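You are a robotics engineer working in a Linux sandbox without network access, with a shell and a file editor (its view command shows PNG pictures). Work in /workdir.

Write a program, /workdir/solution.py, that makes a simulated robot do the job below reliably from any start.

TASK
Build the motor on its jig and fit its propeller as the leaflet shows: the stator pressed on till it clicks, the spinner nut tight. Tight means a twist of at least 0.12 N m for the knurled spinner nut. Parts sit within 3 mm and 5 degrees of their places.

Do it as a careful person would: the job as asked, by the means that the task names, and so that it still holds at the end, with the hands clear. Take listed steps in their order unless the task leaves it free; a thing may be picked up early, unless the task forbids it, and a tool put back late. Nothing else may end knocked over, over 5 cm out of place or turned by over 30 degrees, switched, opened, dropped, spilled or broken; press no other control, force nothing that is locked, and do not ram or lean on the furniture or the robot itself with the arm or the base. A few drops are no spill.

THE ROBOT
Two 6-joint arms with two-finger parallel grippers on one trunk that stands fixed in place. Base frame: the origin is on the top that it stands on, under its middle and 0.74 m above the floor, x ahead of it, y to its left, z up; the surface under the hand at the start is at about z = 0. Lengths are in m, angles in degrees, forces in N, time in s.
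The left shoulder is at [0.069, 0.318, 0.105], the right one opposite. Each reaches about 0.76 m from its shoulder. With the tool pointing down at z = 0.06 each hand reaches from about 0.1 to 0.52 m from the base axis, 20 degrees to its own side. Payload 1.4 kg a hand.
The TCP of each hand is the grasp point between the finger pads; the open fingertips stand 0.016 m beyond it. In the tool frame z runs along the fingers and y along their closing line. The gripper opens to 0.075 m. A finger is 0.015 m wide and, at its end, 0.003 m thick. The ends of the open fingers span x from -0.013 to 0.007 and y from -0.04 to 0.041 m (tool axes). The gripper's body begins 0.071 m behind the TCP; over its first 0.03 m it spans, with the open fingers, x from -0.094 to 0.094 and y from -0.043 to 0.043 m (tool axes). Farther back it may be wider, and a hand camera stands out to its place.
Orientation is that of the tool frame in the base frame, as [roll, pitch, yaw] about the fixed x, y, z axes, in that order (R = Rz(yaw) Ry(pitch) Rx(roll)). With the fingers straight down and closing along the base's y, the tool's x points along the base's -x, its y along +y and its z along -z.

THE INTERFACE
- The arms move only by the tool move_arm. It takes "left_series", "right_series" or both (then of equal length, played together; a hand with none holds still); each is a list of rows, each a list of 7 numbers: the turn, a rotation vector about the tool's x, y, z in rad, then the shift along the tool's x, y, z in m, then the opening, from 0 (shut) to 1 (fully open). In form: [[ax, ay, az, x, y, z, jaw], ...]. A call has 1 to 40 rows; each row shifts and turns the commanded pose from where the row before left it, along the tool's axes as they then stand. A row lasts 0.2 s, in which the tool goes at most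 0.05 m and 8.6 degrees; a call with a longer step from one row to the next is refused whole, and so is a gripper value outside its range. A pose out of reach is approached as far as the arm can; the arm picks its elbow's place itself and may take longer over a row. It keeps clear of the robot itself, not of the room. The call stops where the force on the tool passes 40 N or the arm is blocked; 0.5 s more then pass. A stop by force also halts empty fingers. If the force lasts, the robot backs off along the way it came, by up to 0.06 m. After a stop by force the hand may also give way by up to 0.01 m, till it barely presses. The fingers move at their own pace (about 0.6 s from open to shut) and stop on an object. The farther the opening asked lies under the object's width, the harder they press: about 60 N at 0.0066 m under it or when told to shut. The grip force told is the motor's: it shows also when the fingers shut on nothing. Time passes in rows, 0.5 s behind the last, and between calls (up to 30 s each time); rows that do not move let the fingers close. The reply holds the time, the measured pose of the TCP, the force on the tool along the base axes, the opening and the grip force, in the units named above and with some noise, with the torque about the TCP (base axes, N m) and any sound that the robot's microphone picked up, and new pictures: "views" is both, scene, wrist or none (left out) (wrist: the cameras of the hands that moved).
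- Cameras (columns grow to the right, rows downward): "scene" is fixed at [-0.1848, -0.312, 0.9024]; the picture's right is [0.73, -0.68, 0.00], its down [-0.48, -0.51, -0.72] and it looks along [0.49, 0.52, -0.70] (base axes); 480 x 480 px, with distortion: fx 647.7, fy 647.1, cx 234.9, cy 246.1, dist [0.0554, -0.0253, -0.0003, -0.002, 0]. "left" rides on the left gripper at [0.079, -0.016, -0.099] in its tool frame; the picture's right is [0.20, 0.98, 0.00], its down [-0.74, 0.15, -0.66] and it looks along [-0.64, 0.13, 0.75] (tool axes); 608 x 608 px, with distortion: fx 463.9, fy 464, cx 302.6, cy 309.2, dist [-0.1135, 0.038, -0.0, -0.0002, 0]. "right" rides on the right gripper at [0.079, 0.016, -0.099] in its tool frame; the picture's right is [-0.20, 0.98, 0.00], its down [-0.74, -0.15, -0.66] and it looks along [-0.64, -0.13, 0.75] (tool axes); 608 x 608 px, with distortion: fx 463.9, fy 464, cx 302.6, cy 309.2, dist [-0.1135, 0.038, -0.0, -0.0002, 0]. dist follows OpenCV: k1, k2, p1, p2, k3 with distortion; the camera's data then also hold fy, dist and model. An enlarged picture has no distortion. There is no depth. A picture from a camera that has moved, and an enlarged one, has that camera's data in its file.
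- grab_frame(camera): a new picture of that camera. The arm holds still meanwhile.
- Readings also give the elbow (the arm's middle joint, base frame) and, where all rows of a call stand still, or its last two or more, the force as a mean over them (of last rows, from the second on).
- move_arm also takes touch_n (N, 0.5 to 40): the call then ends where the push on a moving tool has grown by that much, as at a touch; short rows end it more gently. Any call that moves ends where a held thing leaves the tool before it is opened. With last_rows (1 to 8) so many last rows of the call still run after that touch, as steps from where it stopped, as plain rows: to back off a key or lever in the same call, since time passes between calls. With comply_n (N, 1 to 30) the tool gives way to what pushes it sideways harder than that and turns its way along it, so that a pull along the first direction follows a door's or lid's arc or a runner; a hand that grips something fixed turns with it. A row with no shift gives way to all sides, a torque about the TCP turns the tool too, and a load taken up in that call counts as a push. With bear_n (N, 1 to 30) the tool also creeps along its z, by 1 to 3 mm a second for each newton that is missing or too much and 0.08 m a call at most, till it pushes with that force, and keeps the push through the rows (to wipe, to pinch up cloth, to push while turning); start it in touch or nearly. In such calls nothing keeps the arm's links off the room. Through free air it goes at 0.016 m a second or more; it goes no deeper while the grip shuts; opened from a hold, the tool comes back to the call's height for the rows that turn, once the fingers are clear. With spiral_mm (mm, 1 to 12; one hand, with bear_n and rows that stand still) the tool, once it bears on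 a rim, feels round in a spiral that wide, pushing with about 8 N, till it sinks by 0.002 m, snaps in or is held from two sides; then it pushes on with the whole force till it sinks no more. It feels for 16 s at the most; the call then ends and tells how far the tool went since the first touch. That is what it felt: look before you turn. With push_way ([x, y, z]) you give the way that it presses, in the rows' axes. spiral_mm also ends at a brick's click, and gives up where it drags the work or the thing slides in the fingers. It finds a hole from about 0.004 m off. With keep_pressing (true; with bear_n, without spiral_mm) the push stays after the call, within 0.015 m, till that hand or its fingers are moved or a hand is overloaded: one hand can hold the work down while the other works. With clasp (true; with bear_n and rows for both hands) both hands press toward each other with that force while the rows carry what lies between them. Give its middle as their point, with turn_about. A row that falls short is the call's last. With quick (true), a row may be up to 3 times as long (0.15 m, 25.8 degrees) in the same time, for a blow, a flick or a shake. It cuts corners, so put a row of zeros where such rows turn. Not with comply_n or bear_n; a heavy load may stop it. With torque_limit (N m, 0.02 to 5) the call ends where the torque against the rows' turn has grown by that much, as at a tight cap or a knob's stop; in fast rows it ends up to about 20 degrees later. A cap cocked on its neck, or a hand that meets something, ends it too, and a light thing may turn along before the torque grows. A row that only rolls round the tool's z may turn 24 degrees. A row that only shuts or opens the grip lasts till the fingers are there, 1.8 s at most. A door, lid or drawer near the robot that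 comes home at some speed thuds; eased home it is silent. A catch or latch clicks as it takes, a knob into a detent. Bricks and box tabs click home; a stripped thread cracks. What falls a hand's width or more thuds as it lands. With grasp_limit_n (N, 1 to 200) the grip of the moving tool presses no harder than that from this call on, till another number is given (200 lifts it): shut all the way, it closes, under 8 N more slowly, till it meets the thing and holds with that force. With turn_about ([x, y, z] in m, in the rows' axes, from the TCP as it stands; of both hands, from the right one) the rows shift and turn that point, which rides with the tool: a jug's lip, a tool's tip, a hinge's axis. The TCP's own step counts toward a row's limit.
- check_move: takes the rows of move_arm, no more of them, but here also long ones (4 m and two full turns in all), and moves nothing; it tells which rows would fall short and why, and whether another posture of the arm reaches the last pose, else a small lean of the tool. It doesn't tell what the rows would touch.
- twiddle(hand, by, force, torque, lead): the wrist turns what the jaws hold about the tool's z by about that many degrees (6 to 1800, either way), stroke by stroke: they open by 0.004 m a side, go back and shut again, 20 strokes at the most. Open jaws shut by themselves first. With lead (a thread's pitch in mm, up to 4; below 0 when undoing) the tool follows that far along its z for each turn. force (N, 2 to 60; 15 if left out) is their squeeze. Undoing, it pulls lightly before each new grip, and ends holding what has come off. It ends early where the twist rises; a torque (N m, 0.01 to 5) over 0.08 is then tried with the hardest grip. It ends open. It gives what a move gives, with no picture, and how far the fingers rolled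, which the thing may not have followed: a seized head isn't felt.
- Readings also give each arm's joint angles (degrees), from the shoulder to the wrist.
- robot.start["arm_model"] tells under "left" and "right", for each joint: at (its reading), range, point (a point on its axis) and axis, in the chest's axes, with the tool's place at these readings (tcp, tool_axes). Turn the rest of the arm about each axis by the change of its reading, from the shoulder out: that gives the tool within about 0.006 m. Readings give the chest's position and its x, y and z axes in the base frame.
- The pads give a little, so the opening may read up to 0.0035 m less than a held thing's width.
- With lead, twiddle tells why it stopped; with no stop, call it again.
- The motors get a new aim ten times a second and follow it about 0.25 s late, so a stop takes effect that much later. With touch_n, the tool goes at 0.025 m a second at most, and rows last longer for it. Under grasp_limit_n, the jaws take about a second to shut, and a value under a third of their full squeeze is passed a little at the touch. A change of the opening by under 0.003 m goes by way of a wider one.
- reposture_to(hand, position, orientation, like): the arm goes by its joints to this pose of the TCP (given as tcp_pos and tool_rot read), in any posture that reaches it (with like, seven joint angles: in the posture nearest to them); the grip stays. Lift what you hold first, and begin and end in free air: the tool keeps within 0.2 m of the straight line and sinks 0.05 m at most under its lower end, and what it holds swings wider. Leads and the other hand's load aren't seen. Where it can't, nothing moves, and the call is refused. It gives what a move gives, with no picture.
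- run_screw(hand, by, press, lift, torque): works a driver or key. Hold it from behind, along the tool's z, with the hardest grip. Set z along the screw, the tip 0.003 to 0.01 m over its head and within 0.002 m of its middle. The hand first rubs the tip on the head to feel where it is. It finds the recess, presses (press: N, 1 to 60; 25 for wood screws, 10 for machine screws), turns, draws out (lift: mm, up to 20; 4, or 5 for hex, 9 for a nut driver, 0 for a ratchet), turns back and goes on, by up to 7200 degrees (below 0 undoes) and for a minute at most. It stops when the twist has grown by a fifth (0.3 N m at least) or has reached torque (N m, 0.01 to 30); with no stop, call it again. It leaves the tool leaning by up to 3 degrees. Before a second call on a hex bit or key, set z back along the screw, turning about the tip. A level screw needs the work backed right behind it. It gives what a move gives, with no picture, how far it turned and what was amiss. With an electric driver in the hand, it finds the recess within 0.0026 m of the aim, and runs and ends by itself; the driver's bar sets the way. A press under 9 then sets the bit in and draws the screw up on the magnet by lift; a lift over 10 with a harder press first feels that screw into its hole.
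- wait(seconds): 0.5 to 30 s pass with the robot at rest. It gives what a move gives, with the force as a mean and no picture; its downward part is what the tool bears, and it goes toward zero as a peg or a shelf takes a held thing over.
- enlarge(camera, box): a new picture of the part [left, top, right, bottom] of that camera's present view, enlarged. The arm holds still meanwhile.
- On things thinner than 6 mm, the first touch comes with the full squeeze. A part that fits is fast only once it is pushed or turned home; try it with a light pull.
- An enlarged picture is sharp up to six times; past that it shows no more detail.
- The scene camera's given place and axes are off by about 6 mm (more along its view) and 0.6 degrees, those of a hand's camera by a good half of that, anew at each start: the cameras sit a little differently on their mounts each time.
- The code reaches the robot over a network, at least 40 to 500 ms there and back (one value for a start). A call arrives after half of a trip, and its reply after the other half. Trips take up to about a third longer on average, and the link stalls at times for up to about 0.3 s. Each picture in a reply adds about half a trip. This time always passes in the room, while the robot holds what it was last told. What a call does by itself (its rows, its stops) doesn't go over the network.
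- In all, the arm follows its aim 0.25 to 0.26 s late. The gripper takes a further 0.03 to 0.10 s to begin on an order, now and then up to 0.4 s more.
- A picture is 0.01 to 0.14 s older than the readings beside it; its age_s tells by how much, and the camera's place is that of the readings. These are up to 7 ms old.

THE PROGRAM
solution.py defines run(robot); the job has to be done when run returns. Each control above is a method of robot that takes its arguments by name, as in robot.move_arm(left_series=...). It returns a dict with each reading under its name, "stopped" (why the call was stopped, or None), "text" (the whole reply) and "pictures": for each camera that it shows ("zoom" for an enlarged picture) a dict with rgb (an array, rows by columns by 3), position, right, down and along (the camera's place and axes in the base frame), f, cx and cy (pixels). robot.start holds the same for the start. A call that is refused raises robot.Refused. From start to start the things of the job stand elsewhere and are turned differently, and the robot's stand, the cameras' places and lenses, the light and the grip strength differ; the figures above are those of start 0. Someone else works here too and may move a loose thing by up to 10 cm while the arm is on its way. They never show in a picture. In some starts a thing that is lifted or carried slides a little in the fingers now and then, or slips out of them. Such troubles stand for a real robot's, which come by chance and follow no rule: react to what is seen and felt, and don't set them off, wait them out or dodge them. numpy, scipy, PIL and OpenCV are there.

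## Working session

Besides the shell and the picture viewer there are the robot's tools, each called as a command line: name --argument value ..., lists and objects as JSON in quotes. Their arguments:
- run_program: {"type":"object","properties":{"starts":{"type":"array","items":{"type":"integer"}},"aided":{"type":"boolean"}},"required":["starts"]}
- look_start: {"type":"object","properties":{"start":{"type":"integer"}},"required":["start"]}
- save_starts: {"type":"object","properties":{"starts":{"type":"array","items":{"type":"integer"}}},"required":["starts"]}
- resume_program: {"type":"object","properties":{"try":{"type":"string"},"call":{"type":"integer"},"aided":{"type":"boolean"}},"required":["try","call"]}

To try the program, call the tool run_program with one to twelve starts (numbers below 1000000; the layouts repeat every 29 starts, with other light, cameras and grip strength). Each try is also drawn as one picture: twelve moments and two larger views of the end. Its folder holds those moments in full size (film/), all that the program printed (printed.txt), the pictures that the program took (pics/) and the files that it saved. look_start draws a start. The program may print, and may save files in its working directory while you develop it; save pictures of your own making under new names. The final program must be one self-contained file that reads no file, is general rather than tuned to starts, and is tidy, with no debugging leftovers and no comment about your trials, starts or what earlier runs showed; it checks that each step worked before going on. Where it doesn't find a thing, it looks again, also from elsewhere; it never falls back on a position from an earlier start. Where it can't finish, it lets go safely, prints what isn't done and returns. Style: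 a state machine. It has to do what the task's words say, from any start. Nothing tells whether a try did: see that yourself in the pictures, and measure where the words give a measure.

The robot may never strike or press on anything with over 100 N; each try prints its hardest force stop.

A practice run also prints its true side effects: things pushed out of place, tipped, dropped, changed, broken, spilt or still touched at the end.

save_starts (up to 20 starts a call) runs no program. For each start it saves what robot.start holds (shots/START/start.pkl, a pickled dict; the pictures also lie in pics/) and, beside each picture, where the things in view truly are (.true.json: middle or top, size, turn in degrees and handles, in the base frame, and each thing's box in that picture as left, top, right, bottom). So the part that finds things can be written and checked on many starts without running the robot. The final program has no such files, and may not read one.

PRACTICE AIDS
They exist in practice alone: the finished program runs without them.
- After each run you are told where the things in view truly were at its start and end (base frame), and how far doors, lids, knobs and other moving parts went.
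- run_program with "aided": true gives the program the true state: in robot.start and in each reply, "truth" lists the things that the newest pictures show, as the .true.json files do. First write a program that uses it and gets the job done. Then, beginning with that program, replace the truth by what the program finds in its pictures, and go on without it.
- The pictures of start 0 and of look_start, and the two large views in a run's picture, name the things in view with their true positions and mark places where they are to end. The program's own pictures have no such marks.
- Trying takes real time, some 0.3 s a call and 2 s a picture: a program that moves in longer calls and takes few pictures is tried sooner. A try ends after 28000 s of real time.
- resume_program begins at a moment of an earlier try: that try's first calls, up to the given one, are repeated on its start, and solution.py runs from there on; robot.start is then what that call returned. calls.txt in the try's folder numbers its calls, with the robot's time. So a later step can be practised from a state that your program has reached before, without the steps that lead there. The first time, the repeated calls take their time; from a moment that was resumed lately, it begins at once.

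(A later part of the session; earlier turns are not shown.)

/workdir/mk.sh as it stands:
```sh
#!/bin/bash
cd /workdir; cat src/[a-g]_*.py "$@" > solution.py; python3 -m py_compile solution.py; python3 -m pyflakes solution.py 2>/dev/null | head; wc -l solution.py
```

```bash
cd /workdir; sed -n 300,392p src/g_job.py; cat src/d_arm.py
```

```text
            sink = 0.6 * kind.radius * np.sin(tilt_of(frame)) if tilt_of(frame) > 12 * DEG else 0.0
            goal = tipped(carry(frame, (0, 0, kind.tips)) + UP * (0.003 * abs(axes[2, 0]) - sink), axes)
            if arm.tool[2, 3] > goal[2, 3] + 0.004:
                arm.move(shifted(goal, UP * 0.002), stride=0.008)
            arm.lower_to(goal[:3, 3], 0.3 * kind.leeway + 0.3 * MM)
            before, frame = frame, self.sight(arm, kind, frame, 0.003, screens, 0.02)
            miss = arm.tool[:3, 3] - goal[:3, 3] + before[:3, 3] - frame[:3, 3]
            if np.hypot(miss[0], miss[1]) < 0.003 and abs(miss[2]) < 0.6 * kind.leeway + 0.3 * MM:
                break
        if arm.aim is not aim:
            arm.ease()
        arm.set_jaws(0)
        if not arm.grips(kind):
            raise Trouble(f'the fingers did not close on the {kind.name}')
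        return frame

    def come_over(self, arm, kind, frame, axes, screens=()):
        """Bring the open fingers to just over where they will grip; gives the thing's pose."""
        arm.opening = min(kind.width + 0.02, FULL_OPENING)
        hover = self.plan.aloft(arm, tipped(carry(frame, (0, 0, kind.tips)), axes), frame[2, 3] + kind.height + 0.016)
        self.plan.travel(arm, hover)
        frame = self.sight(arm, kind, frame, 0.008, screens)
        arm.settle(tipped(frame[:3, 3] + UP * (max(kind.tips, min(kind.height, 0.02)) + 0.007), axes), 0.02)
        return self.sight(arm, kind, frame, 0.003, screens)

    def grasp(self):
        arm, kind = self.carrier, self.seen.kind
        frame = self.come_over(arm, kind, self.seen.frame, self.axes)
        for last in (False, False, True):
            frame = self.close_on(arm, kind, frame, self.axes)
            hold = inverse(arm.tool) @ frame
            hold[1, 3] = 0
            frame = arm.tool @ hold
            if last or tilt_of(frame) > 12 * DEG or abs(carry(inverse(hold), (0, 0, FINGERTIP))[2] - kind.tips) < kind.leeway:
                break
            arm.set_jaws(kind.width + 0.02)
        arm.held, arm.hold = kind, hold
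        self.bench.forget(frame[:3, 3], 0.02)
        arm.move(shifted(arm.tool, UP * 0.018), stride=0.005)
        self.sight_held(arm)
        self.views = 0
        return State.FIT if self.direct else State.RELAY

    def let_go(self, arm, rise):
        spare = 0.007 if arm.held in (BEARING, SPACER) else 0.016
        arm.relax()
        arm.set_jaws(arm.reading('grip_width') + spare)
        arm.held = None
        arm.move(self.plan.aloft(arm, arm.tool, arm.lowest(arm.tool) + rise), stride=0.015)

    def relay(self):
        arm = self.carrier
        kind, goal = arm.held, None
        for _ in range(3):
            before, goal = goal, self.plan.resting_place(arm, self.builder)
            if before is not None and apart(before[:3, 3], goal[:3, 3]) < 0.03:
                break
            self.go(arm, self.plan.aloft(arm, goal, CRUISE))
            view = arm.look()
            self.bench.map_ground(view, view.in_plain_sight([*arm.screens(), (kind.cover, self.sight_held(arm))], 24))
        arm.settle(shifted(goal, UP * 0.014), 0.015)
        for depth in (0.002, 0.006, 0.010, 0.014, 0.018):
            arm.follow((shifted(goal, -UP * depth), 0.002))
            if arm.tool[2, 3] - arm.aim[2, 3] > 0.004:
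                break
        frame = arm.tool @ arm.hold
        self.let_go(arm, kind.height + 0.01)
        self.seen = Sighting(kind, upright(*frame[:2, 3], 0, heading(frame)), 1.0)
        self.bench.note(self.seen)
        self.relays += 1
        if self.relays > 4:
            raise Trouble(f'the {kind.name} cannot be taken so that it can be fitted')
        return State.INSPECT

    # -- putting it on

    def fit(self):
        arm, (kind, rest) = self.builder, self.step
        cost, yaw = self.plan.fitting(arm, kind, arm.hold, self.plan.obstacles(arm, spare=self.plan.jig[:3, 3]))
        if not np.isfinite(cost):
            return State.RELAY
        self.go(arm, holding(arm.hold, carry(self.plan.jig, (0, 0, kind.mouth + 0.014)), yaw))
        axis, _ = self.compare(0.006)
        if not self.held_well(arm):
            return State.RELAY
        if kind is STATOR:
            self.hook_on(axis, yaw)
        else:
            self.tap_in(axis, yaw)
        if kind is NUT:
            self.start_thread()
        elif kind not in (BEARING, SPACER):
            self.push_home(rest)


# ---------------------------------------------------------------- the arms

FULL_OPENING = 0.075
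FINGERTIP = 15.8 * MM
SAG = 0.01
OCTAHEDRON = np.vstack([np.eye(3), -np.eye(3)])


class Trouble(Exception):
    """A step did not work out."""


def tipped(point, axes):
    """The tool's pose with those axes and the fingertips at the point."""
    return pose(point - axes[:, 2] * FINGERTIP, axes)


def holding(hold, point, yaw, axis=UP):
    """The tool's pose, facing along yaw, that stands a part held at hold on the point."""
    axes = fingers_down(yaw)
    axes = turn_between(axes @ hold[:3, 2], axis) @ axes
    return pose(point - axes @ hold[:3, 3], axes)


def facing(tool):
    return np.arctan2(tool[1, 1], tool[0, 1]) - np.pi / 2


class Link:
    """The robot, with its newest readings and the sounds that it has heard."""

    def __init__(self, robot):
        self.robot, self.state, self.heard = robot, dict(robot.start), set()

    def call(self, control, **arguments):
        try:
            reply = getattr(self.robot, control)(**arguments)
        except self.robot.Refused as refusal:
            raise Trouble(f'{control} was refused: {refusal}') from refusal
        self.state.update(reply)
        self.heard.update(sound for sound in ('snap', 'crack') if sound in reply.get('text', ''))
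        return reply


class Arm:
    """One arm with its camera.

    tool is the measured pose, corrected for the joints' offsets. aim is where the tool would be
    if nothing were in its way: the joints are soft, so it presses with about 1 N for each
    millimetre that the aim lies beyond what it touches.
    """

    def __init__(self, link, side):
        self.link, self.side, self.outward = link, side, 1 if side == 'left' else -1
        self.base = np.array([0.06, 0.3 * self.outward, 0.105])
        self.opening = min(self.reading('grip_width'), FULL_OPENING)
        self.offsets = np.zeros(6)
        self.lens = View(link.call('grab_frame', camera=side)['pictures'][side])
        self.mount = inverse(self.read_pose()) @ self.lens.frame
        self.aim, self.parked = self.tool, False
        self.held, self.hold = None, None

    def reading(self, name):
        return self.link.state[f'{self.side}_{name}']

    def read_pose(self):
        return pose(self.reading('tcp_pos'), Rotation.from_euler('xyz', self.reading('tool_rot'), degrees=True).as_matrix())

    def corrected(self, read):
        return from_polar(self.base, to_polar(self.base, read) + self.offsets)

    def polar(self, tool):
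        """The polar pose that the motors read when the tool is there."""
        return to_polar(self.base, tool) - self.offsets

    @property
    def tool(self):
        return self.corrected(self.read_pose())

    def azimuth(self, point):
        return np.arctan2(point[1] - self.base[1], point[0] - self.base[0])

    def slack(self, tool):
        return polar_slack(self.polar(tool))

    def raised(self, azimuth, lean=32 * DEG, roll=0.0):
        """A pose with the upper arm nearly upright and the hand high and close in."""
        joints = (azimuth, -10 * DEG, 108 * DEG - lean, 82 * DEG, 0.0, roll)
        return from_polar(self.base, joints_polar(joints) + self.offsets)

    def grips(self, kind):
        return abs(self.reading('grip_width') - kind.width + 1.5 * MM) < 3.5 * MM

    # -- the room that it takes

    def hand(self, tool):
        """Groups of points on the hand and on what it holds."""
        opening = self.held.width if self.held else self.opening
        groups = [carry(tool, points) for points in hand_sections(round(opening / MM))]
        return groups + [carry(tool @ self.hold, self.held.skin)] if self.held else groups

    def lowest(self, tool):
        return np.vstack(self.hand(tool))[:, 2].min()

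    def limbs(self, tool):
        """The shoulder, the elbow, and groups of points on the wrist and the forearm."""
        polar = to_polar(self.base, tool)
        out, lift, pitch = level_way(polar[0]), polar_joints(polar)[0][1], polar[3]
        shoulder = self.base + SHOULDER_OUT * out
        elbow = shoulder + UPPER_ARM * (np.sin(lift) * out + np.cos(lift) * UP)
        wrist = self.base + (polar[1] - WRIST_LINK * np.sin(pitch)) * out + (polar[2] - WRIST_LINK * np.cos(pitch)) * UP
        housing = carry(from_polar(self.base, polar * (1, 1, 1, 1, 1, 0)), WRIST_HOUSING)
        return shoulder, elbow, [housing, (np.linspace(elbow, wrist, 4)[:, None] + 0.035 * OCTAHEDRON).reshape(-1, 3)]

    def solids(self, tool):
        shoulder, elbow, groups = self.limbs(tool)
        upper = (np.array([shoulder - UP * 0.1, shoulder, elbow])[:, None] + 0.05 * OCTAHEDRON).reshape(-1, 3)
        return [Hull(points / MM) for points in self.hand(tool) + groups + [upper]]

    # -- moving

    def play(self, rows, **options):
        """Gives whether the torque limit ended the move; any other stop is trouble."""
        rows = [[*map(float, row), float(self.opening / FULL_OPENING)] for row in rows]
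        for first in range(0, len(rows), 40):
            stopped = self.link.call('move_arm', **{f'{self.side}_series': rows[first:first + 40]}, **options)['stopped']
            if stopped:
                self.aim = shifted(self.tool, -UP * SAG)
                if 'torque_limit' in options and 'torque' in stopped:
                    return True
                raise Trouble(f'the {self.side} arm was stopped: {stopped}')
        return False

    def way(self, start, goal, stride):
        """Poses that lead from start to goal, sweeping about the arm's base, a row's step apart."""
        ends = to_polar(self.base, start), to_polar(self.base, goal)
        trial = [from_polar(self.base, polar) for polar in np.linspace(*ends, 7)]
        steps = [inverse(a) @ b for a, b in zip(trial, trial[1:])]
        count = 6 * max(max(np.linalg.norm(step[:3, 3]) / stride, np.linalg.norm(spin_vector(step[:3, :3])) / (7.5 * DEG))
                        for step in steps)
        return [from_polar(self.base, polar) for polar in np.linspace(*ends, int(count) + 2)[1:]]

    def follow(self, *legs, **options):
        """Lead the aim through legs of (goal, stride)."""
        poses = [self.aim]
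        for goal, stride in legs:
            poses += self.way(poses[-1], goal, stride)
        read = [from_polar(self.base, self.polar(there)) for there in poses]
        steps = [inverse(a) @ b for a, b in zip(read, read[1:])]
        self.aim, self.parked = poses[-1], False
        return self.play([[*spin_vector(step[:3, :3]), *step[:3, 3]] for step in steps], **options)

    def move(self, *goals, stride=0.035):
        """Go through the goals in free air, making up for where the tool has come to rest."""
        self.aim = self.tool
        self.follow(*((goal, stride) for goal in goals))

    def settle(self, goal, stride=0.035):
        self.move(goal, stride=stride)
        self.move(goal, stride=stride)

    def push(self, *shifts, stride=0.0017):
        self.follow(*((shifted(self.aim, shift), stride) for shift in np.cumsum(shifts, axis=0)))

    def relax(self):
        self.follow((self.tool, 0.005))

    def ease(self):
        """After a descent, take the weight off the joints' friction, so that a jolt won't let the tool sink."""
        self.push(UP * 0.004 * apart(self.tool[:3, 3], self.base), stride=0.005)

    def tap(self, shift, lift, drop, twist=0.0):
        """Rise, shift and come down, always from the same side so that the joints' friction repeats."""
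        aside = 0.004 * level_way(self.azimuth(self.aim[:3, 3]) + np.pi / 2)
        top = shifted(swung(self.aim, self.aim[:3, 3], UP * twist), shift * (1, 1, 0) + UP * lift)
        self.follow((shifted(self.aim, 0.7 * lift * UP), 0.01), (shifted(top, aside), 0.01), (shifted(top, aside), 0.01),
                    (top, 0.002), (shifted(top, -drop * UP), 0.0017))

    def lower_to(self, point, tolerance):
        """Work the tool down onto the point against the joints' friction."""
        for _ in range(8):
            miss = point - self.tool[:3, 3]
            aside = np.hypot(miss[0], miss[1]) > 0.002
            if not aside and abs(miss[2]) < tolerance:
                break
            if aside or miss[2] > 0:
                self.tap(miss, 0.009, 0.0085 - miss[2])
            else:
                self.push(UP * miss[2] * (0.7 if miss[2] < -0.002 else 1.0), stride=0.002)

    def set_jaws(self, opening):
        self.opening = float(np.clip(opening, 0, FULL_OPENING))
        self.play([np.zeros(6)])

    # -- looking

    def screens(self):
        return [(gripper(round(self.reading('grip_width') / MM)), self.tool)]

    def look(self):
        return View(self.link.call('grab_frame', camera=self.side)['pictures'][self.side], self.tool @ self.mount)

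    def look_at(self, point, radius):
        """An enlarged picture that takes in a ball of that radius about the point."""
        self.lens.frame, size = self.tool @ self.mount, self.lens.size
        half = np.clip(radius * self.lens.scale(point), size / 11, size / 2)
        middle = np.clip(self.lens.project(point), half, size - half)
        box = [int(edge) for edge in (*(middle - half), *(middle + half))]
        return View(self.link.call('enlarge', camera=self.side, box=box)['pictures']['zoom'], self.lens.frame)

    def calibrate_camera(self):
        """Find where the camera sits on the hand from its view of the open fingertips."""
        self.set_jaws(FULL_OPENING)
        tips = [carry(self.tool, (-0.003, side * FULL_OPENING / 2, 0.008)) for side in (-1, 1)]
        views = [self.look_at(tip, 0.017) for tip in tips]
        for view in views:
            view.frame = self.mount
        shape, depths = fingertips(), np.arange(-14, 15) * 0.7 * MM
        found = scan(views[0], shape, [pose()], lattice(0.011, 0.5 * MM, depths), grain=0.4 * MM)[0]
        ray = unit(carry(found, (0, -FULL_OPENING / 2, 0.014)) - self.mount[:3, 3])
        found = scan(views[1], shape, [found], np.outer(np.arange(-80, 81) * 0.25 * MM, ray), grain=0.4 * MM)[0]
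        found, support, _ = fit(views, shape, found, (0.005,) * 3 + (0.002,) * 3, reach=0.8 * MM, prior=pose())
        if support > 0.5:
            self.mount = inverse(found) @ self.mount
        return support > 0.5


def calibrate_arms(arms, looks, jig):
    """Set the arms' offsets so that all looks of (arm, read pose, jig in the tool's frame) agree on one level jig."""
    usual = np.array([1.5 * DEG, 5 * MM, 5 * MM, 3 * DEG, 2.5 * DEG, 3 * DEG])

    def misses(values):
        for arm, offsets in zip(arms, values[3:].reshape(-1, 6)):
            arm.offsets = offsets * usual
        out = [values[3:]]
        for arm, read, seen in looks:
            frame, far = arm.corrected(read) @ seen, (np.linalg.norm(seen[:3, 3] - arm.mount[:3, 3]) / 0.25) ** 2
            out += [(frame[:3, 3] - (*values[:2], 0)) / (1.2 * MM * far), frame[:2, 2] / (0.25 * DEG * far),
                    [wrap(heading(frame) - values[2], np.pi / 2) / (0.4 * DEG * far)]]
        return np.concatenate(out)

    start = np.concatenate([jig[:2, 3], [heading(jig)], *(arm.offsets / usual for arm in arms)])
    best = least_squares(misses, start, loss='soft_l1', f_scale=2.0).x
    misses(best)
    return upright(*best[:2], 0, best[2])
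```

```bash
cd /workdir; grep -n "truth" xd.py xe.py xlib.py e15.py e16.py | head -20
```

```text
xe.py:87:def truth(link):
xe.py:90:        for t in link.call('grab_frame',camera=cam).get('truth',[]): T[(t['name'].split()[-1],round(t['centre'][1],2))]=t
xe.py:132:    for u in link.call('grab_frame',camera=arm.side)['truth']:
xlib.py:35:        s.log.append(dict(tag=tag,state={k:v for k,v in s.r.items() if k not in('pictures','text')},pics=r['pictures'],truth=r.get('truth')))
e15.py:15:    T={t['name'].split()[-1]:t for t in robot.start['truth']}
e15.py:23:        r=link.call('grab_frame',camera=arm.side); out={t['name'].split()[-1]:t for t in r['truth']}
e16.py:8:        data.append(dict(tag=tag,side=arm.side,pic=reply['pictures'][key],read=arm.read_pose(),joints=arm.reading('joint angles'),mount=arm.mount,truth=reply.get('truth'),t=link.state['t']))
```

```bash
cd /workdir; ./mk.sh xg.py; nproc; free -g
```

```text
2212 solution.py
2
               total        used        free      shared  buff/cache   available
Mem:               3           0           1           0           2           3
Swap:              0           0           0
```

run_program --starts '[1,4,17,15]' --aided true

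```text
start 1: the program ran to its end; ended at 1312 s after 395 calls; force stops 0; side effects: none; picture: runs/024_start1/film.png
truly, at the start (base frame, m): motor foot middle [0.025, 0.136, 0.014], turned 79.0 degrees; ball bearing middle [0.318, 0.213, 0.017], turned -90.0 degrees; ball bearing middle [0.318, 0.109, 0.017], turned -90.0 degrees; brass spacer middle [0.318, 0.161, 0.018], turned -90.0 degrees; rotor bell middle [0.155, -0.113, 0.027], turned -108.0 degrees; black propeller middle [0.338, -0.37, 0.019], turned -90.0 degrees; red washer middle [0.318, 0.057, 0.017], turned -90.0 degrees; copper wound stator middle [0.241, 0.122, 0.007], turned 48.0 degrees; knurled spinner nut middle [0.21, -0.388, 0.013], turned 107.0 degrees; leaflet middle [0.493, -0.169, 0.133], turned -84.0 degrees; ear defenders middle [0.568, 0.38, 0.041], turned -70.0 degrees; sticky notes middle [0.608, -0.57, 0.005], turned -78.0 degrees
truly, at the end (base frame, m): motor foot middle [0.157, 0.038, 0.014], turned 71.0 degrees; ball bearing middle [0.318, 0.213, 0.017], turned -90.0 degrees; ball bearing middle [0.318, 0.109, 0.017], turned -90.0 degrees; rotor bell middle [0.155, -0.113, 0.027], turned -108.0 degrees; black propeller middle [0.338, -0.37, 0.019], turned -90.0 degrees; red washer middle [0.318, 0.057, 0.017], turned -90.0 degrees; copper wound stator middle [0.241, 0.122, 0.007], turned 48.0 degrees; knurled spinner nut middle [0.21, -0.388, 0.013], turned 107.0 degrees; leaflet middle [0.493, -0.169, 0.133], turned -84.0 degrees
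GRASP: the fingers did not close on the motor foot
GRASP: the fingers did not close on the motor foot
GRASP: the motor foot is not to be seen where it should be
GRASP: the motor foot is not to be seen where it should be
FIT: the motor foot is not to be seen between the fingers
RELAY: the motor foot is not to be seen between the fingers
RELAY: the motor foot is not to be seen between the fingers
FINISH: the motor foot is not to be seen between the fingers
Not done: fit the motor foot, fit the bearing, fit the brass spacer, fit the bearing, fit the stator, fit the rotor bell, fit the propeller, fit the red washer, fit the spinner nut, tighten the nut, set the propeller square

start 4: the program ran to its end; ended at 1413 s after 1068 calls; force stops 0; side effects: none; picture: runs/024_start4/film.png
truly, at the start (base frame, m): motor foot middle [0.244, 0.074, 0.014], turned -68.0 degrees; ball bearing middle [0.367, 0.251, 0.013], turned -86.0 degrees; ball bearing middle [0.37, 0.133, 0.008], turned -95.0 degrees; brass spacer middle [0.368, 0.211, 0.018], turned -90.0 degrees; rotor bell middle [0.467, -0.064, 0.027], turned -98.0 degrees; black propeller middle [0.388, -0.32, 0.019], turned -90.0 degrees; red washer middle [0.368, 0.107, 0.017], turned -90.0 degrees; copper wound stator middle [0.158, -0.208, 0.007], turned -121.0 degrees; knurled spinner nut middle [0.338, -0.16, 0.013], turned -89.0 degrees; ear defenders middle [0.618, 0.43, 0.041], turned -70.0 degrees; leaflet middle [0.647, -0.059, 0.133], turned -90.0 degrees
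truly, at the end (base frame, m): motor foot middle [0.328, -0.05, 0.049], turned -90.0 degrees; rotor bell middle [0.327, -0.05, 0.064], turned 106.0 degrees; black propeller middle [0.327, -0.05, 0.077], turned -88.0 degrees; red washer middle [0.327, -0.05, 0.084], turned -55.0 degrees; copper wound stator middle [0.328, -0.05, 0.053], turned -172.0 degrees; knurled spinner nut middle [0.327, -0.05, 0.1], turned -137.0 degrees; ear defenders middle [0.618, 0.43, 0.041], turned -70.0 degrees
TIGHTEN: there is no room to turn the nut
The motor is built and its nut is tight.

start 17: the program ran to its end; ended at 1699 s after 1171 calls; force stops 0; side effects: none; picture: runs/024_start17/film.png
truly, at the start (base frame, m): motor foot middle [0.201, 0.159, 0.014], turned 77.0 degrees; ball bearing middle [0.368, 0.363, 0.017], turned -90.0 degrees; ball bearing middle [0.368, 0.259, 0.017], turned -90.0 degrees; brass spacer middle [0.368, 0.311, 0.018], turned -90.0 degrees; rotor bell middle [0.138, -0.012, 0.027], turned -131.0 degrees; black propeller middle [0.388, -0.22, 0.019], turned -90.0 degrees; red washer middle [0.371, 0.221, 0.012], turned -84.0 degrees; copper wound stator middle [0.278, -0.046, 0.007], turned 24.0 degrees; knurled spinner nut middle [0.232, -0.291, 0.013], turned -18.0 degrees; ear defenders middle [0.618, 0.53, 0.041], turned -70.0 degrees; sticky notes middle [0.658, -0.42, 0.005], turned -78.0 degrees; leaflet middle [0.578, 0.017, 0.133], turned -98.0 degrees
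truly, at the end (base frame, m): motor foot middle [0.328, 0.05, 0.049], turned 90.0 degrees; rotor bell middle [0.328, 0.051, 0.064], turned 119.0 degrees; black propeller middle [0.328, 0.051, 0.077], turned -91.0 degrees; red washer middle [0.328, 0.051, 0.084], turned 89.0 degrees; copper wound stator middle [0.328, 0.05, 0.053], turned 39.0 degrees; knurled spinner nut middle [0.328, 0.051, 0.1], turned 44.0 degrees; ear defenders middle [0.618, 0.53, 0.041], turned -70.0 degrees
TIGHTEN: there is no room to turn the nut
BRACE: the fingertips do not rest on the bell
TIGHTEN: there is no room to turn the nut
BRACE: the fingertips do not rest on the bell
TIGHTEN: there is no room to turn the nut
The motor is built and its nut is tight.

start 15: the program ran to its end; ended at 302 s after 236 calls; force stops 0; side effects: none; picture: runs/024_start15/film.png
truly, at the start (base frame, m): motor foot middle [0.162, 0.478, 0.014], turned -179.0 degrees; ball bearing middle [0.318, 0.513, 0.017], turned -90.0 degrees; ball bearing middle [0.318, 0.409, 0.017], turned -90.0 degrees; brass spacer middle [0.318, 0.461, 0.018], turned -90.0 degrees; rotor bell middle [0.105, -0.03, 0.027], turned -161.0 degrees; black propeller middle [0.338, -0.07, 0.019], turned -90.0 degrees; red washer middle [0.318, 0.357, 0.017], turned -90.0 degrees; copper wound stator middle [0.14, 0.379, 0.007], turned -123.0 degrees; knurled spinner nut middle [0.401, 0.112, 0.013], turned -29.0 degrees; sticky notes middle [0.608, -0.27, 0.005], turned -78.0 degrees; ear defenders middle [0.568, 0.68, 0.041], turned -70.0 degrees; leaflet middle [0.555, 0.105, 0.133], turned -88.0 degrees
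truly, at the end (base frame, m): motor foot middle [0.278, 0.2, 0.049], turned 90.0 degrees; ball bearing middle [0.278, 0.199, 0.06], turned 156.0 degrees; rotor bell middle [0.105, -0.03, 0.027], turned -161.0 degrees; black propeller middle [0.338, -0.07, 0.019], turned -90.0 degrees; red washer middle [0.318, 0.357, 0.017], turned -90.0 degrees; copper wound stator middle [0.14, 0.379, 0.007], turned -123.0 degrees; knurled spinner nut middle [0.401, 0.112, 0.013], turned -29.0 degrees; sticky notes middle [0.608, -0.27, 0.005], turned -78.0 degrees; leaflet middle [0.555, 0.105, 0.133], turned -88.0 degrees; ear defenders middle [0.568, 0.68, 0.041], turned -70.0 degrees
INSPECT: there is no place to look from
INSPECT: there is no place to look from
INSPECT: there is no place to look from
INSPECT: there is no place to look from
INSPECT: there is no place to look from
INSPECT: there is no place to look from
INSPECT: there is no place to look from
Not done: fit the stator, fit the rotor bell, fit the propeller, fit the red washer, fit the spinner nut, tighten the nut, set the propeller square
```

```bash
cd /workdir; for s in 4 17; do echo "=== $s"; grep -n "PROBE\|TRUTH\|!!\|== BRACE\|== TIGHTEN\|== ALIGN\|nut turned" runs/024_start$s/out.txt | cut -c1-220; done
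```

```text
=== 4
449: 722.8 == BRACE spinner nut
459: 751.3    TRUTH nut (-179.0, 0.104) bell (-160.0, 0.064) washer (1.0, 0.084) prop (-33.0, 0.077)
466: 775.9    nut turned 199.0 False total 200
467: 775.9    PROBE 0.06 199.0 False nut (-18.0, 0.103) bell (-161.0, 0.064) washer (0.0, 0.084) prop (-33.0, 0.077) set()
471: 806.5    nut turned 198.8 False total 399
472: 806.5    PROBE 0.06 198.8 False nut (143.0, 0.103) bell (-161.0, 0.064) washer (0.0, 0.084) prop (-33.0, 0.077) set()
476: 832.7    nut turned 199.0 False total 598
477: 832.7    PROBE 0.06 199.0 False nut (-55.0, 0.102) bell (-161.0, 0.064) washer (0.0, 0.084) prop (-33.0, 0.077) set()
481: 858.0    nut turned 199.9 False total 797
482: 858.0    PROBE 0.06 199.9 False nut (105.0, 0.102) bell (-161.0, 0.064) washer (0.0, 0.085) prop (-33.0, 0.077) set()
488: 891.9    nut turned 199.9 False total 997
489: 891.9    PROBE 0.06 199.9 False nut (-94.0, 0.101) bell (-161.0, 0.064) washer (0.0, 0.084) prop (-34.0, 0.077) set()
495: 924.7    nut turned 200.2 False total 1196
496: 924.7    PROBE 0.06 200.2 False nut (66.0, 0.101) bell (-161.0, 0.064) washer (0.0, 0.084) prop (-34.0, 0.077) set()
500: 955.5    nut turned 95.8 True total 1397
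501: 955.5    PROBE 0.06 95.8 True nut (-30.0, 0.1) bell (-161.0, 0.064) washer (0.0, 0.085) prop (-34.0, 0.077) set()
505: 968.8    nut turned 361.9 True total 1492
506: 968.8    PROBE 0.06 361.9 True nut (-31.0, 0.1) bell (-160.0, 0.064) washer (0.0, 0.085) prop (-33.0, 0.077) set()
510: 978.9    nut turned 361.2 True total 1854
511: 978.9    PROBE 0.06 361.2 True nut (-33.0, 0.1) bell (-161.0, 0.064) washer (0.0, 0.085) prop (-33.0, 0.077) set()
515: 989.8    nut turned 361.0 True total 2216
516: 989.8    PROBE 0.06 361.0 True nut (-34.0, 0.1) bell (-161.0, 0.064) washer (0.0, 0.085) prop (-33.0, 0.077) set()
520:1000.8    nut turned 361.1 True total 2577
521:1000.8    PROBE 0.06 361.1 True nut (-35.0, 0.1) bell (-161.0, 0.064) washer (0.0, 0.085) prop (-34.0, 0.077) set()
525:1011.7    nut turned 360.5 True total 2938
526:1011.7    PROBE 0.06 360.5 True nut (-35.0, 0.1) bell (-161.0, 0.064) washer (0.0, 0.085) prop (-34.0, 0.077) set()
530:1021.9    nut turned 361.6 True total 3298
531:1021.9    PROBE 0.1 361.6 True nut (-36.0, 0.1) bell (-161.0, 0.064) washer (-1.0, 0.085) prop (-34.0, 0.077) set()
537:1057.6    nut turned 198.6 False total 3660
538:1057.6    PROBE 0.15 198.6 False nut (127.0, 0.1) bell (8.0, 0.064) washer (-54.0, 0.085) prop (-87.0, 0.077) set()
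542:1075.5    nut turned 10.6 True total 3858
543:1075.5    PROBE 0.15 10.6 True nut (118.0, 0.101) bell (-1.0, 0.065) washer (-53.0, 0.085) prop (-86.0, 0.077) set()
547:1095.3    nut turned 75.0 False total 3869
548:1095.3    PROBE 0.2 75.0 False nut (44.0, 0.1) bell (-74.0, 0.064) washer (-55.0, 0.085) prop (-88.0, 0.077) set()
549:1095.3 !! TROUBLE TIGHTEN there is no room to turn the nut
551:1104.5 == BRACE spinner nut
562:1134.9    TRUTH nut (107.0, 0.1) bell (-11.0, 0.064) washer (8.0, 0.084) prop (-25.0, 0.077)
569:1153.2    nut turned 360.5 True total 3944
570:1153.2    PROBE 0.06 360.5 True nut (106.0, 0.1) bell (-11.0, 0.064) washer (7.0, 0.085) prop (-26.0, 0.077) set()
574:1163.0    nut turned 360.5 True total 4304
575:1163.0    PROBE 0.06 360.5 True nut (107.0, 0.1) bell (-11.0, 0.064) washer (7.0, 0.085) prop (-26.0, 0.077) set()
579:1173.8    nut turned 360.7 True total 4665
580:1173.8    PROBE 0.06 360.7 True nut (106.0, 0.1) bell (-11.0, 0.064) washer (7.0, 0.084) prop (-26.0, 0.077) set()
584:1184.2    nut turned 360.5 True total 5026
585:1184.2    PROBE 0.06 360.5 True nut (106.0, 0.1) bell (-12.0, 0.064) washer (7.0, 0.085) prop (-27.0, 0.077) set()
589:1194.2    nut turned 360.4 True total 5386
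590:1194.2    PROBE 0.06 360.4 True nut (106.0, 0.1) bell (-12.0, 0.064) washer (7.0, 0.085) prop (-27.0, 0.077) set()
594:1204.6    nut turned 360.6 True total 5747
595:1204.6    PROBE 0.06 360.6 True nut (106.0, 0.1) bell (-12.0, 0.064) washer (6.0, 0.085) prop (-27.0, 0.077) set()
599:1215.1    nut turned 360.5 True total 6107
600:1215.1    PROBE 0.06 360.5 True nut (106.0, 0.1) bell (-12.0, 0.064) washer (6.0, 0.085) prop (-27.0, 0.077) set()
604:1228.4    nut turned 360.3 True total 6468
605:1228.4    PROBE 0.06 360.3 True nut (106.0, 0.1) bell (-12.0, 0.064) washer (7.0, 0.085) prop (-27.0, 0.077) set()
610:1239.7    nut turned 360.5 True total 6828
611:1239.7    PROBE 0.06 360.5 True nut (106.0, 0.1) bell (-12.0, 0.064) washer (7.0, 0.084) prop (-27.0, 0.077) set()
615:1249.3    nut turned 360.5 True total 7188
616:1249.3    PROBE 0.06 360.5 True nut (106.0, 0.1) bell (-12.0, 0.064) washer (6.0, 0.085) prop (-27.0, 0.077) set()
620:1259.3    nut turned 360.3 True total 7549
621:1259.3    PROBE 0.06 360.3 True nut (106.0, 0.1) bell (-12.0, 0.064) washer (6.0, 0.084) prop (-27.0, 0.077) set()
625:1271.5    nut turned 360.7 True total 7909
626:1271.5    PROBE 0.06 360.7 True nut (106.0, 0.1) bell (-12.0, 0.064) washer (6.0, 0.085) prop (-27.0, 0.077) set()
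630:1281.6    nut turned 361.0 True total 8270
631:1281.6    PROBE 0.1 361.0 True nut (106.0, 0.1) bell (-12.0, 0.064) washer (6.0, 0.085) prop (-27.0, 0.077) set()
635:1302.0    nut turned 78.8 True total 8631
636:1302.0    PROBE 0.15 78.8 True nut (29.0, 0.101) bell (-89.0, 0.064) washer (-52.0, 0.085) prop (-86.0, 0.077) set()
640:1323.9    nut turned 78.4 False total 8710
641:1323.9    PROBE 0.2 78.4 False nut (-48.0, 0.1) bell (-166.0, 0.064) washer (-54.0, 0.085) prop (-87.0, 0.077) set()
645:1344.9    nut turned 47.2 False total 8788
646:1344.9    PROBE 0.2 47.2 False nut (-92.0, 0.101) bell (150.0, 0.065) washer (-56.0, 0.085) prop (-89.0, 0.077) set()
650:1362.1    nut turned 47.6 False total 8835
651:1362.1    PROBE 0.2 47.6 False nut (-138.0, 0.1) bell (105.0, 0.064) washer (-55.0, 0.085) prop (-88.0, 0.077) set()
652:1362.1 == ALIGN spinner nut
661:1399.9    nut turned 90.9 False total 8883
=== 17
434: 683.6 == BRACE spinner nut
444: 714.1    TRUTH nut (128.0, 0.104) bell (-155.0, 0.064) washer (-101.0, 0.084) prop (81.0, 0.077)
451: 742.1    nut turned 181.6 False total 58
452: 742.1    PROBE 0.06 181.6 False nut (-64.0, 0.104) bell (-167.0, 0.064) washer (-112.0, 0.084) prop (69.0, 0.077) set()
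456: 768.4    nut turned 200.4 False total 239
457: 768.4    PROBE 0.06 200.4 False nut (96.0, 0.103) bell (-167.0, 0.064) washer (-113.0, 0.084) prop (69.0, 0.077) set()
461: 798.6    nut turned 199.8 False total 440
462: 798.6    PROBE 0.06 199.8 False nut (-104.0, 0.103) bell (-167.0, 0.064) washer (-113.0, 0.084) prop (69.0, 0.077) set()
466: 822.0    nut turned 200.2 False total 639
467: 822.0    PROBE 0.06 200.2 False nut (57.0, 0.102) bell (-167.0, 0.064) washer (-113.0, 0.084) prop (69.0, 0.077) set()
471: 852.5    nut turned 200.3 False total 840
472: 852.5    PROBE 0.06 200.3 False nut (-143.0, 0.102) bell (-167.0, 0.064) washer (-113.0, 0.084) prop (69.0, 0.077) set()
478: 894.1    nut turned 199.7 False total 1040
479: 894.1    PROBE 0.06 199.7 False nut (17.0, 0.101) bell (-167.0, 0.064) washer (-113.0, 0.085) prop (69.0, 0.077) set()
485: 934.8    nut turned 199.7 False total 1240
486: 934.8    PROBE 0.06 199.7 False nut (178.0, 0.101) bell (-167.0, 0.064) washer (-112.0, 0.085) prop (69.0, 0.077) set()
490: 958.3    nut turned 41.3 True total 1439
491: 958.3    PROBE 0.06 41.3 True nut (137.0, 0.1) bell (-168.0, 0.064) washer (-113.0, 0.085) prop (68.0, 0.077) set()
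495: 971.6    nut turned 4.3 True total 1481
496: 971.6    PROBE 0.06 4.3 True nut (134.0, 0.1) bell (-168.0, 0.064) washer (-113.0, 0.085) prop (68.0, 0.077) set()
500: 983.2    nut turned 1.9 True total 1485
501: 983.2    PROBE 0.1 1.9 True nut (133.0, 0.1) bell (-168.0, 0.064) washer (-113.0, 0.085) prop (68.0, 0.077) set()
506:1008.5    nut turned 117.5 False total 1487
507:1008.5    PROBE 0.15 117.5 False nut (16.0, 0.1) bell (79.0, 0.064) washer (-150.0, 0.085) prop (30.0, 0.077) set()
511:1026.2    nut turned 22.8 True total 1604
512:1026.2    PROBE 0.15 22.8 True nut (-7.0, 0.101) bell (57.0, 0.065) washer (-152.0, 0.085) prop (28.0, 0.078) set()
516:1046.5    nut turned 78.2 False total 1627
517:1046.5    PROBE 0.2 78.2 False nut (-85.0, 0.1) bell (-19.0, 0.064) washer (-154.0, 0.085) prop (26.0, 0.077) set()
518:1046.5 !! TROUBLE TIGHTEN there is no room to turn the nut
520:1055.9 == BRACE spinner nut
531:1095.0 !! TROUBLE BRACE the fingertips do not rest on the bell
533:1101.1 == BRACE spinner nut
544:1137.7    TRUTH nut (-22.0, 0.1) bell (44.0, 0.064) washer (-90.0, 0.084) prop (90.0, 0.077)
552:1161.6    nut turned 0.6 True total 1705
553:1161.6    PROBE 0.06 0.6 True nut (-22.0, 0.1) bell (44.0, 0.064) washer (-90.0, 0.084) prop (90.0, 0.077) set()
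557:1173.2    nut turned 1.0 True total 1706
558:1173.2    PROBE 0.1 1.0 True nut (-23.0, 0.1) bell (44.0, 0.064) washer (-90.0, 0.084) prop (90.0, 0.077) set()
562:1185.4    nut turned 362.1 True total 1707
563:1185.4    PROBE 0.15 362.1 True nut (-24.0, 0.1) bell (43.0, 0.064) washer (-90.0, 0.084) prop (90.0, 0.077) set()
567:1209.0    nut turned 80.2 False total 2069
568:1209.0    PROBE 0.2 80.2 False nut (-105.0, 0.101) bell (-36.0, 0.064) washer (-150.0, 0.085) prop (30.0, 0.077) set()
572:1230.9    nut turned 79.1 False total 2149
573:1230.9    PROBE 0.2 79.1 False nut (174.0, 0.1) bell (-117.0, 0.064) washer (-152.0, 0.085) prop (28.0, 0.077) set()
574:1230.9 !! TROUBLE TIGHTEN there is no room to turn the nut
576:1240.2 == BRACE spinner nut
587:1277.2 !! TROUBLE BRACE the fingertips do not rest on the bell
589:1283.3 == BRACE spinner nut
600:1317.1    TRUTH nut (-114.0, 0.1) bell (-45.0, 0.064) washer (-76.0, 0.084) prop (104.0, 0.077)
607:1333.3    nut turned 0.8 True total 2228
608:1333.3    PROBE 0.06 0.8 True nut (-115.0, 0.1) bell (-46.0, 0.064) washer (-77.0, 0.084) prop (103.0, 0.077) set()
612:1347.1    nut turned 361.0 True total 2229
613:1347.1    PROBE 0.1 361.0 True nut (-115.0, 0.1) bell (-46.0, 0.064) washer (-77.0, 0.084) prop (103.0, 0.077) set()
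617:1358.3    nut turned 361.2 True total 2590
618:1358.3    PROBE 0.15 361.2 True nut (-116.0, 0.1) bell (-46.0, 0.064) washer (-77.0, 0.084) prop (103.0, 0.077) set()
622:1378.9    nut turned 80.0 False total 2951
623:1378.9    PROBE 0.2 80.0 False nut (163.0, 0.101) bell (-127.0, 0.065) washer (-149.0, 0.085) prop (31.0, 0.077) set()
627:1401.3    nut turned 77.7 False total 3031
628:1401.3    PROBE 0.2 77.7 False nut (84.0, 0.1) bell (153.0, 0.064) washer (-152.0, 0.085) prop (28.0, 0.077) set()
629:1401.3 !! TROUBLE TIGHTEN there is no room to turn the nut
631:1410.7 == BRACE spinner nut
642:1449.2    TRUTH nut (155.0, 0.1) bell (-136.0, 0.064) washer (-79.0, 0.084) prop (101.0, 0.077)
649:1468.8    nut turned 360.3 True total 3109
650:1468.8    PROBE 0.06 360.3 True nut (155.0, 0.1) bell (-136.0, 0.064) washer (-80.0, 0.085) prop (100.0, 0.077) set()
654:1482.7    nut turned 1.7 True total 3469
655:1482.7    PROBE 0.06 1.7 True nut (153.0, 0.1) bell (-137.0, 0.064) washer (-83.0, 0.084) prop (97.0, 0.077) set()
659:1498.5    nut turned 5.7 True total 3471
660:1498.5    PROBE 0.1 5.7 True nut (147.0, 0.1) bell (-144.0, 0.064) washer (-89.0, 0.085) prop (91.0, 0.077) set()
664:1510.2    nut turned 1.6 True total 3477
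665:1510.2    PROBE 0.15 1.6 True nut (145.0, 0.1) bell (-146.0, 0.064) washer (-90.0, 0.085) prop (90.0, 0.077) set()
669:1529.9    nut turned 79.8 False total 3478
670:1529.9    PROBE 0.2 79.8 False nut (65.0, 0.1) bell (135.0, 0.064) washer (-127.0, 0.084) prop (53.0, 0.077) set()
674:1547.3    nut turned 18.6 True total 3558
675:1547.3    PROBE 0.2 18.6 True nut (47.0, 0.1) bell (122.0, 0.064) washer (-125.0, 0.084) prop (55.0, 0.077) set()
677:1556.4    PROBE UNDO 0.05 False 13.1 nut (62.0, 0.108) bell (137.0, 0.072) washer (-111.0, 0.093) prop (69.0, 0.085)
685:1588.3    nut turned 78.8 False total 3577
686:1588.3    PROBE 0.26 78.8 False nut (-17.0, 0.1) bell (59.0, 0.064) washer (-128.0, 0.084) prop (52.0, 0.077) set()
691:1615.3    nut turned 79.3 False total 3655
692:1615.3    PROBE 0.26 79.3 False nut (-96.0, 0.1) bell (-21.0, 0.064) washer (-127.0, 0.084) prop (53.0, 0.077) set()
696:1640.0    nut turned 78.1 False total 3735
697:1640.0    PROBE 0.26 78.1 False nut (-174.0, 0.1) bell (-99.0, 0.064) washer (-127.0, 0.084) prop (53.0, 0.077) set()
698:1640.0 == ALIGN spinner nut
707:1685.7    nut turned 150.4 False total 3813
```

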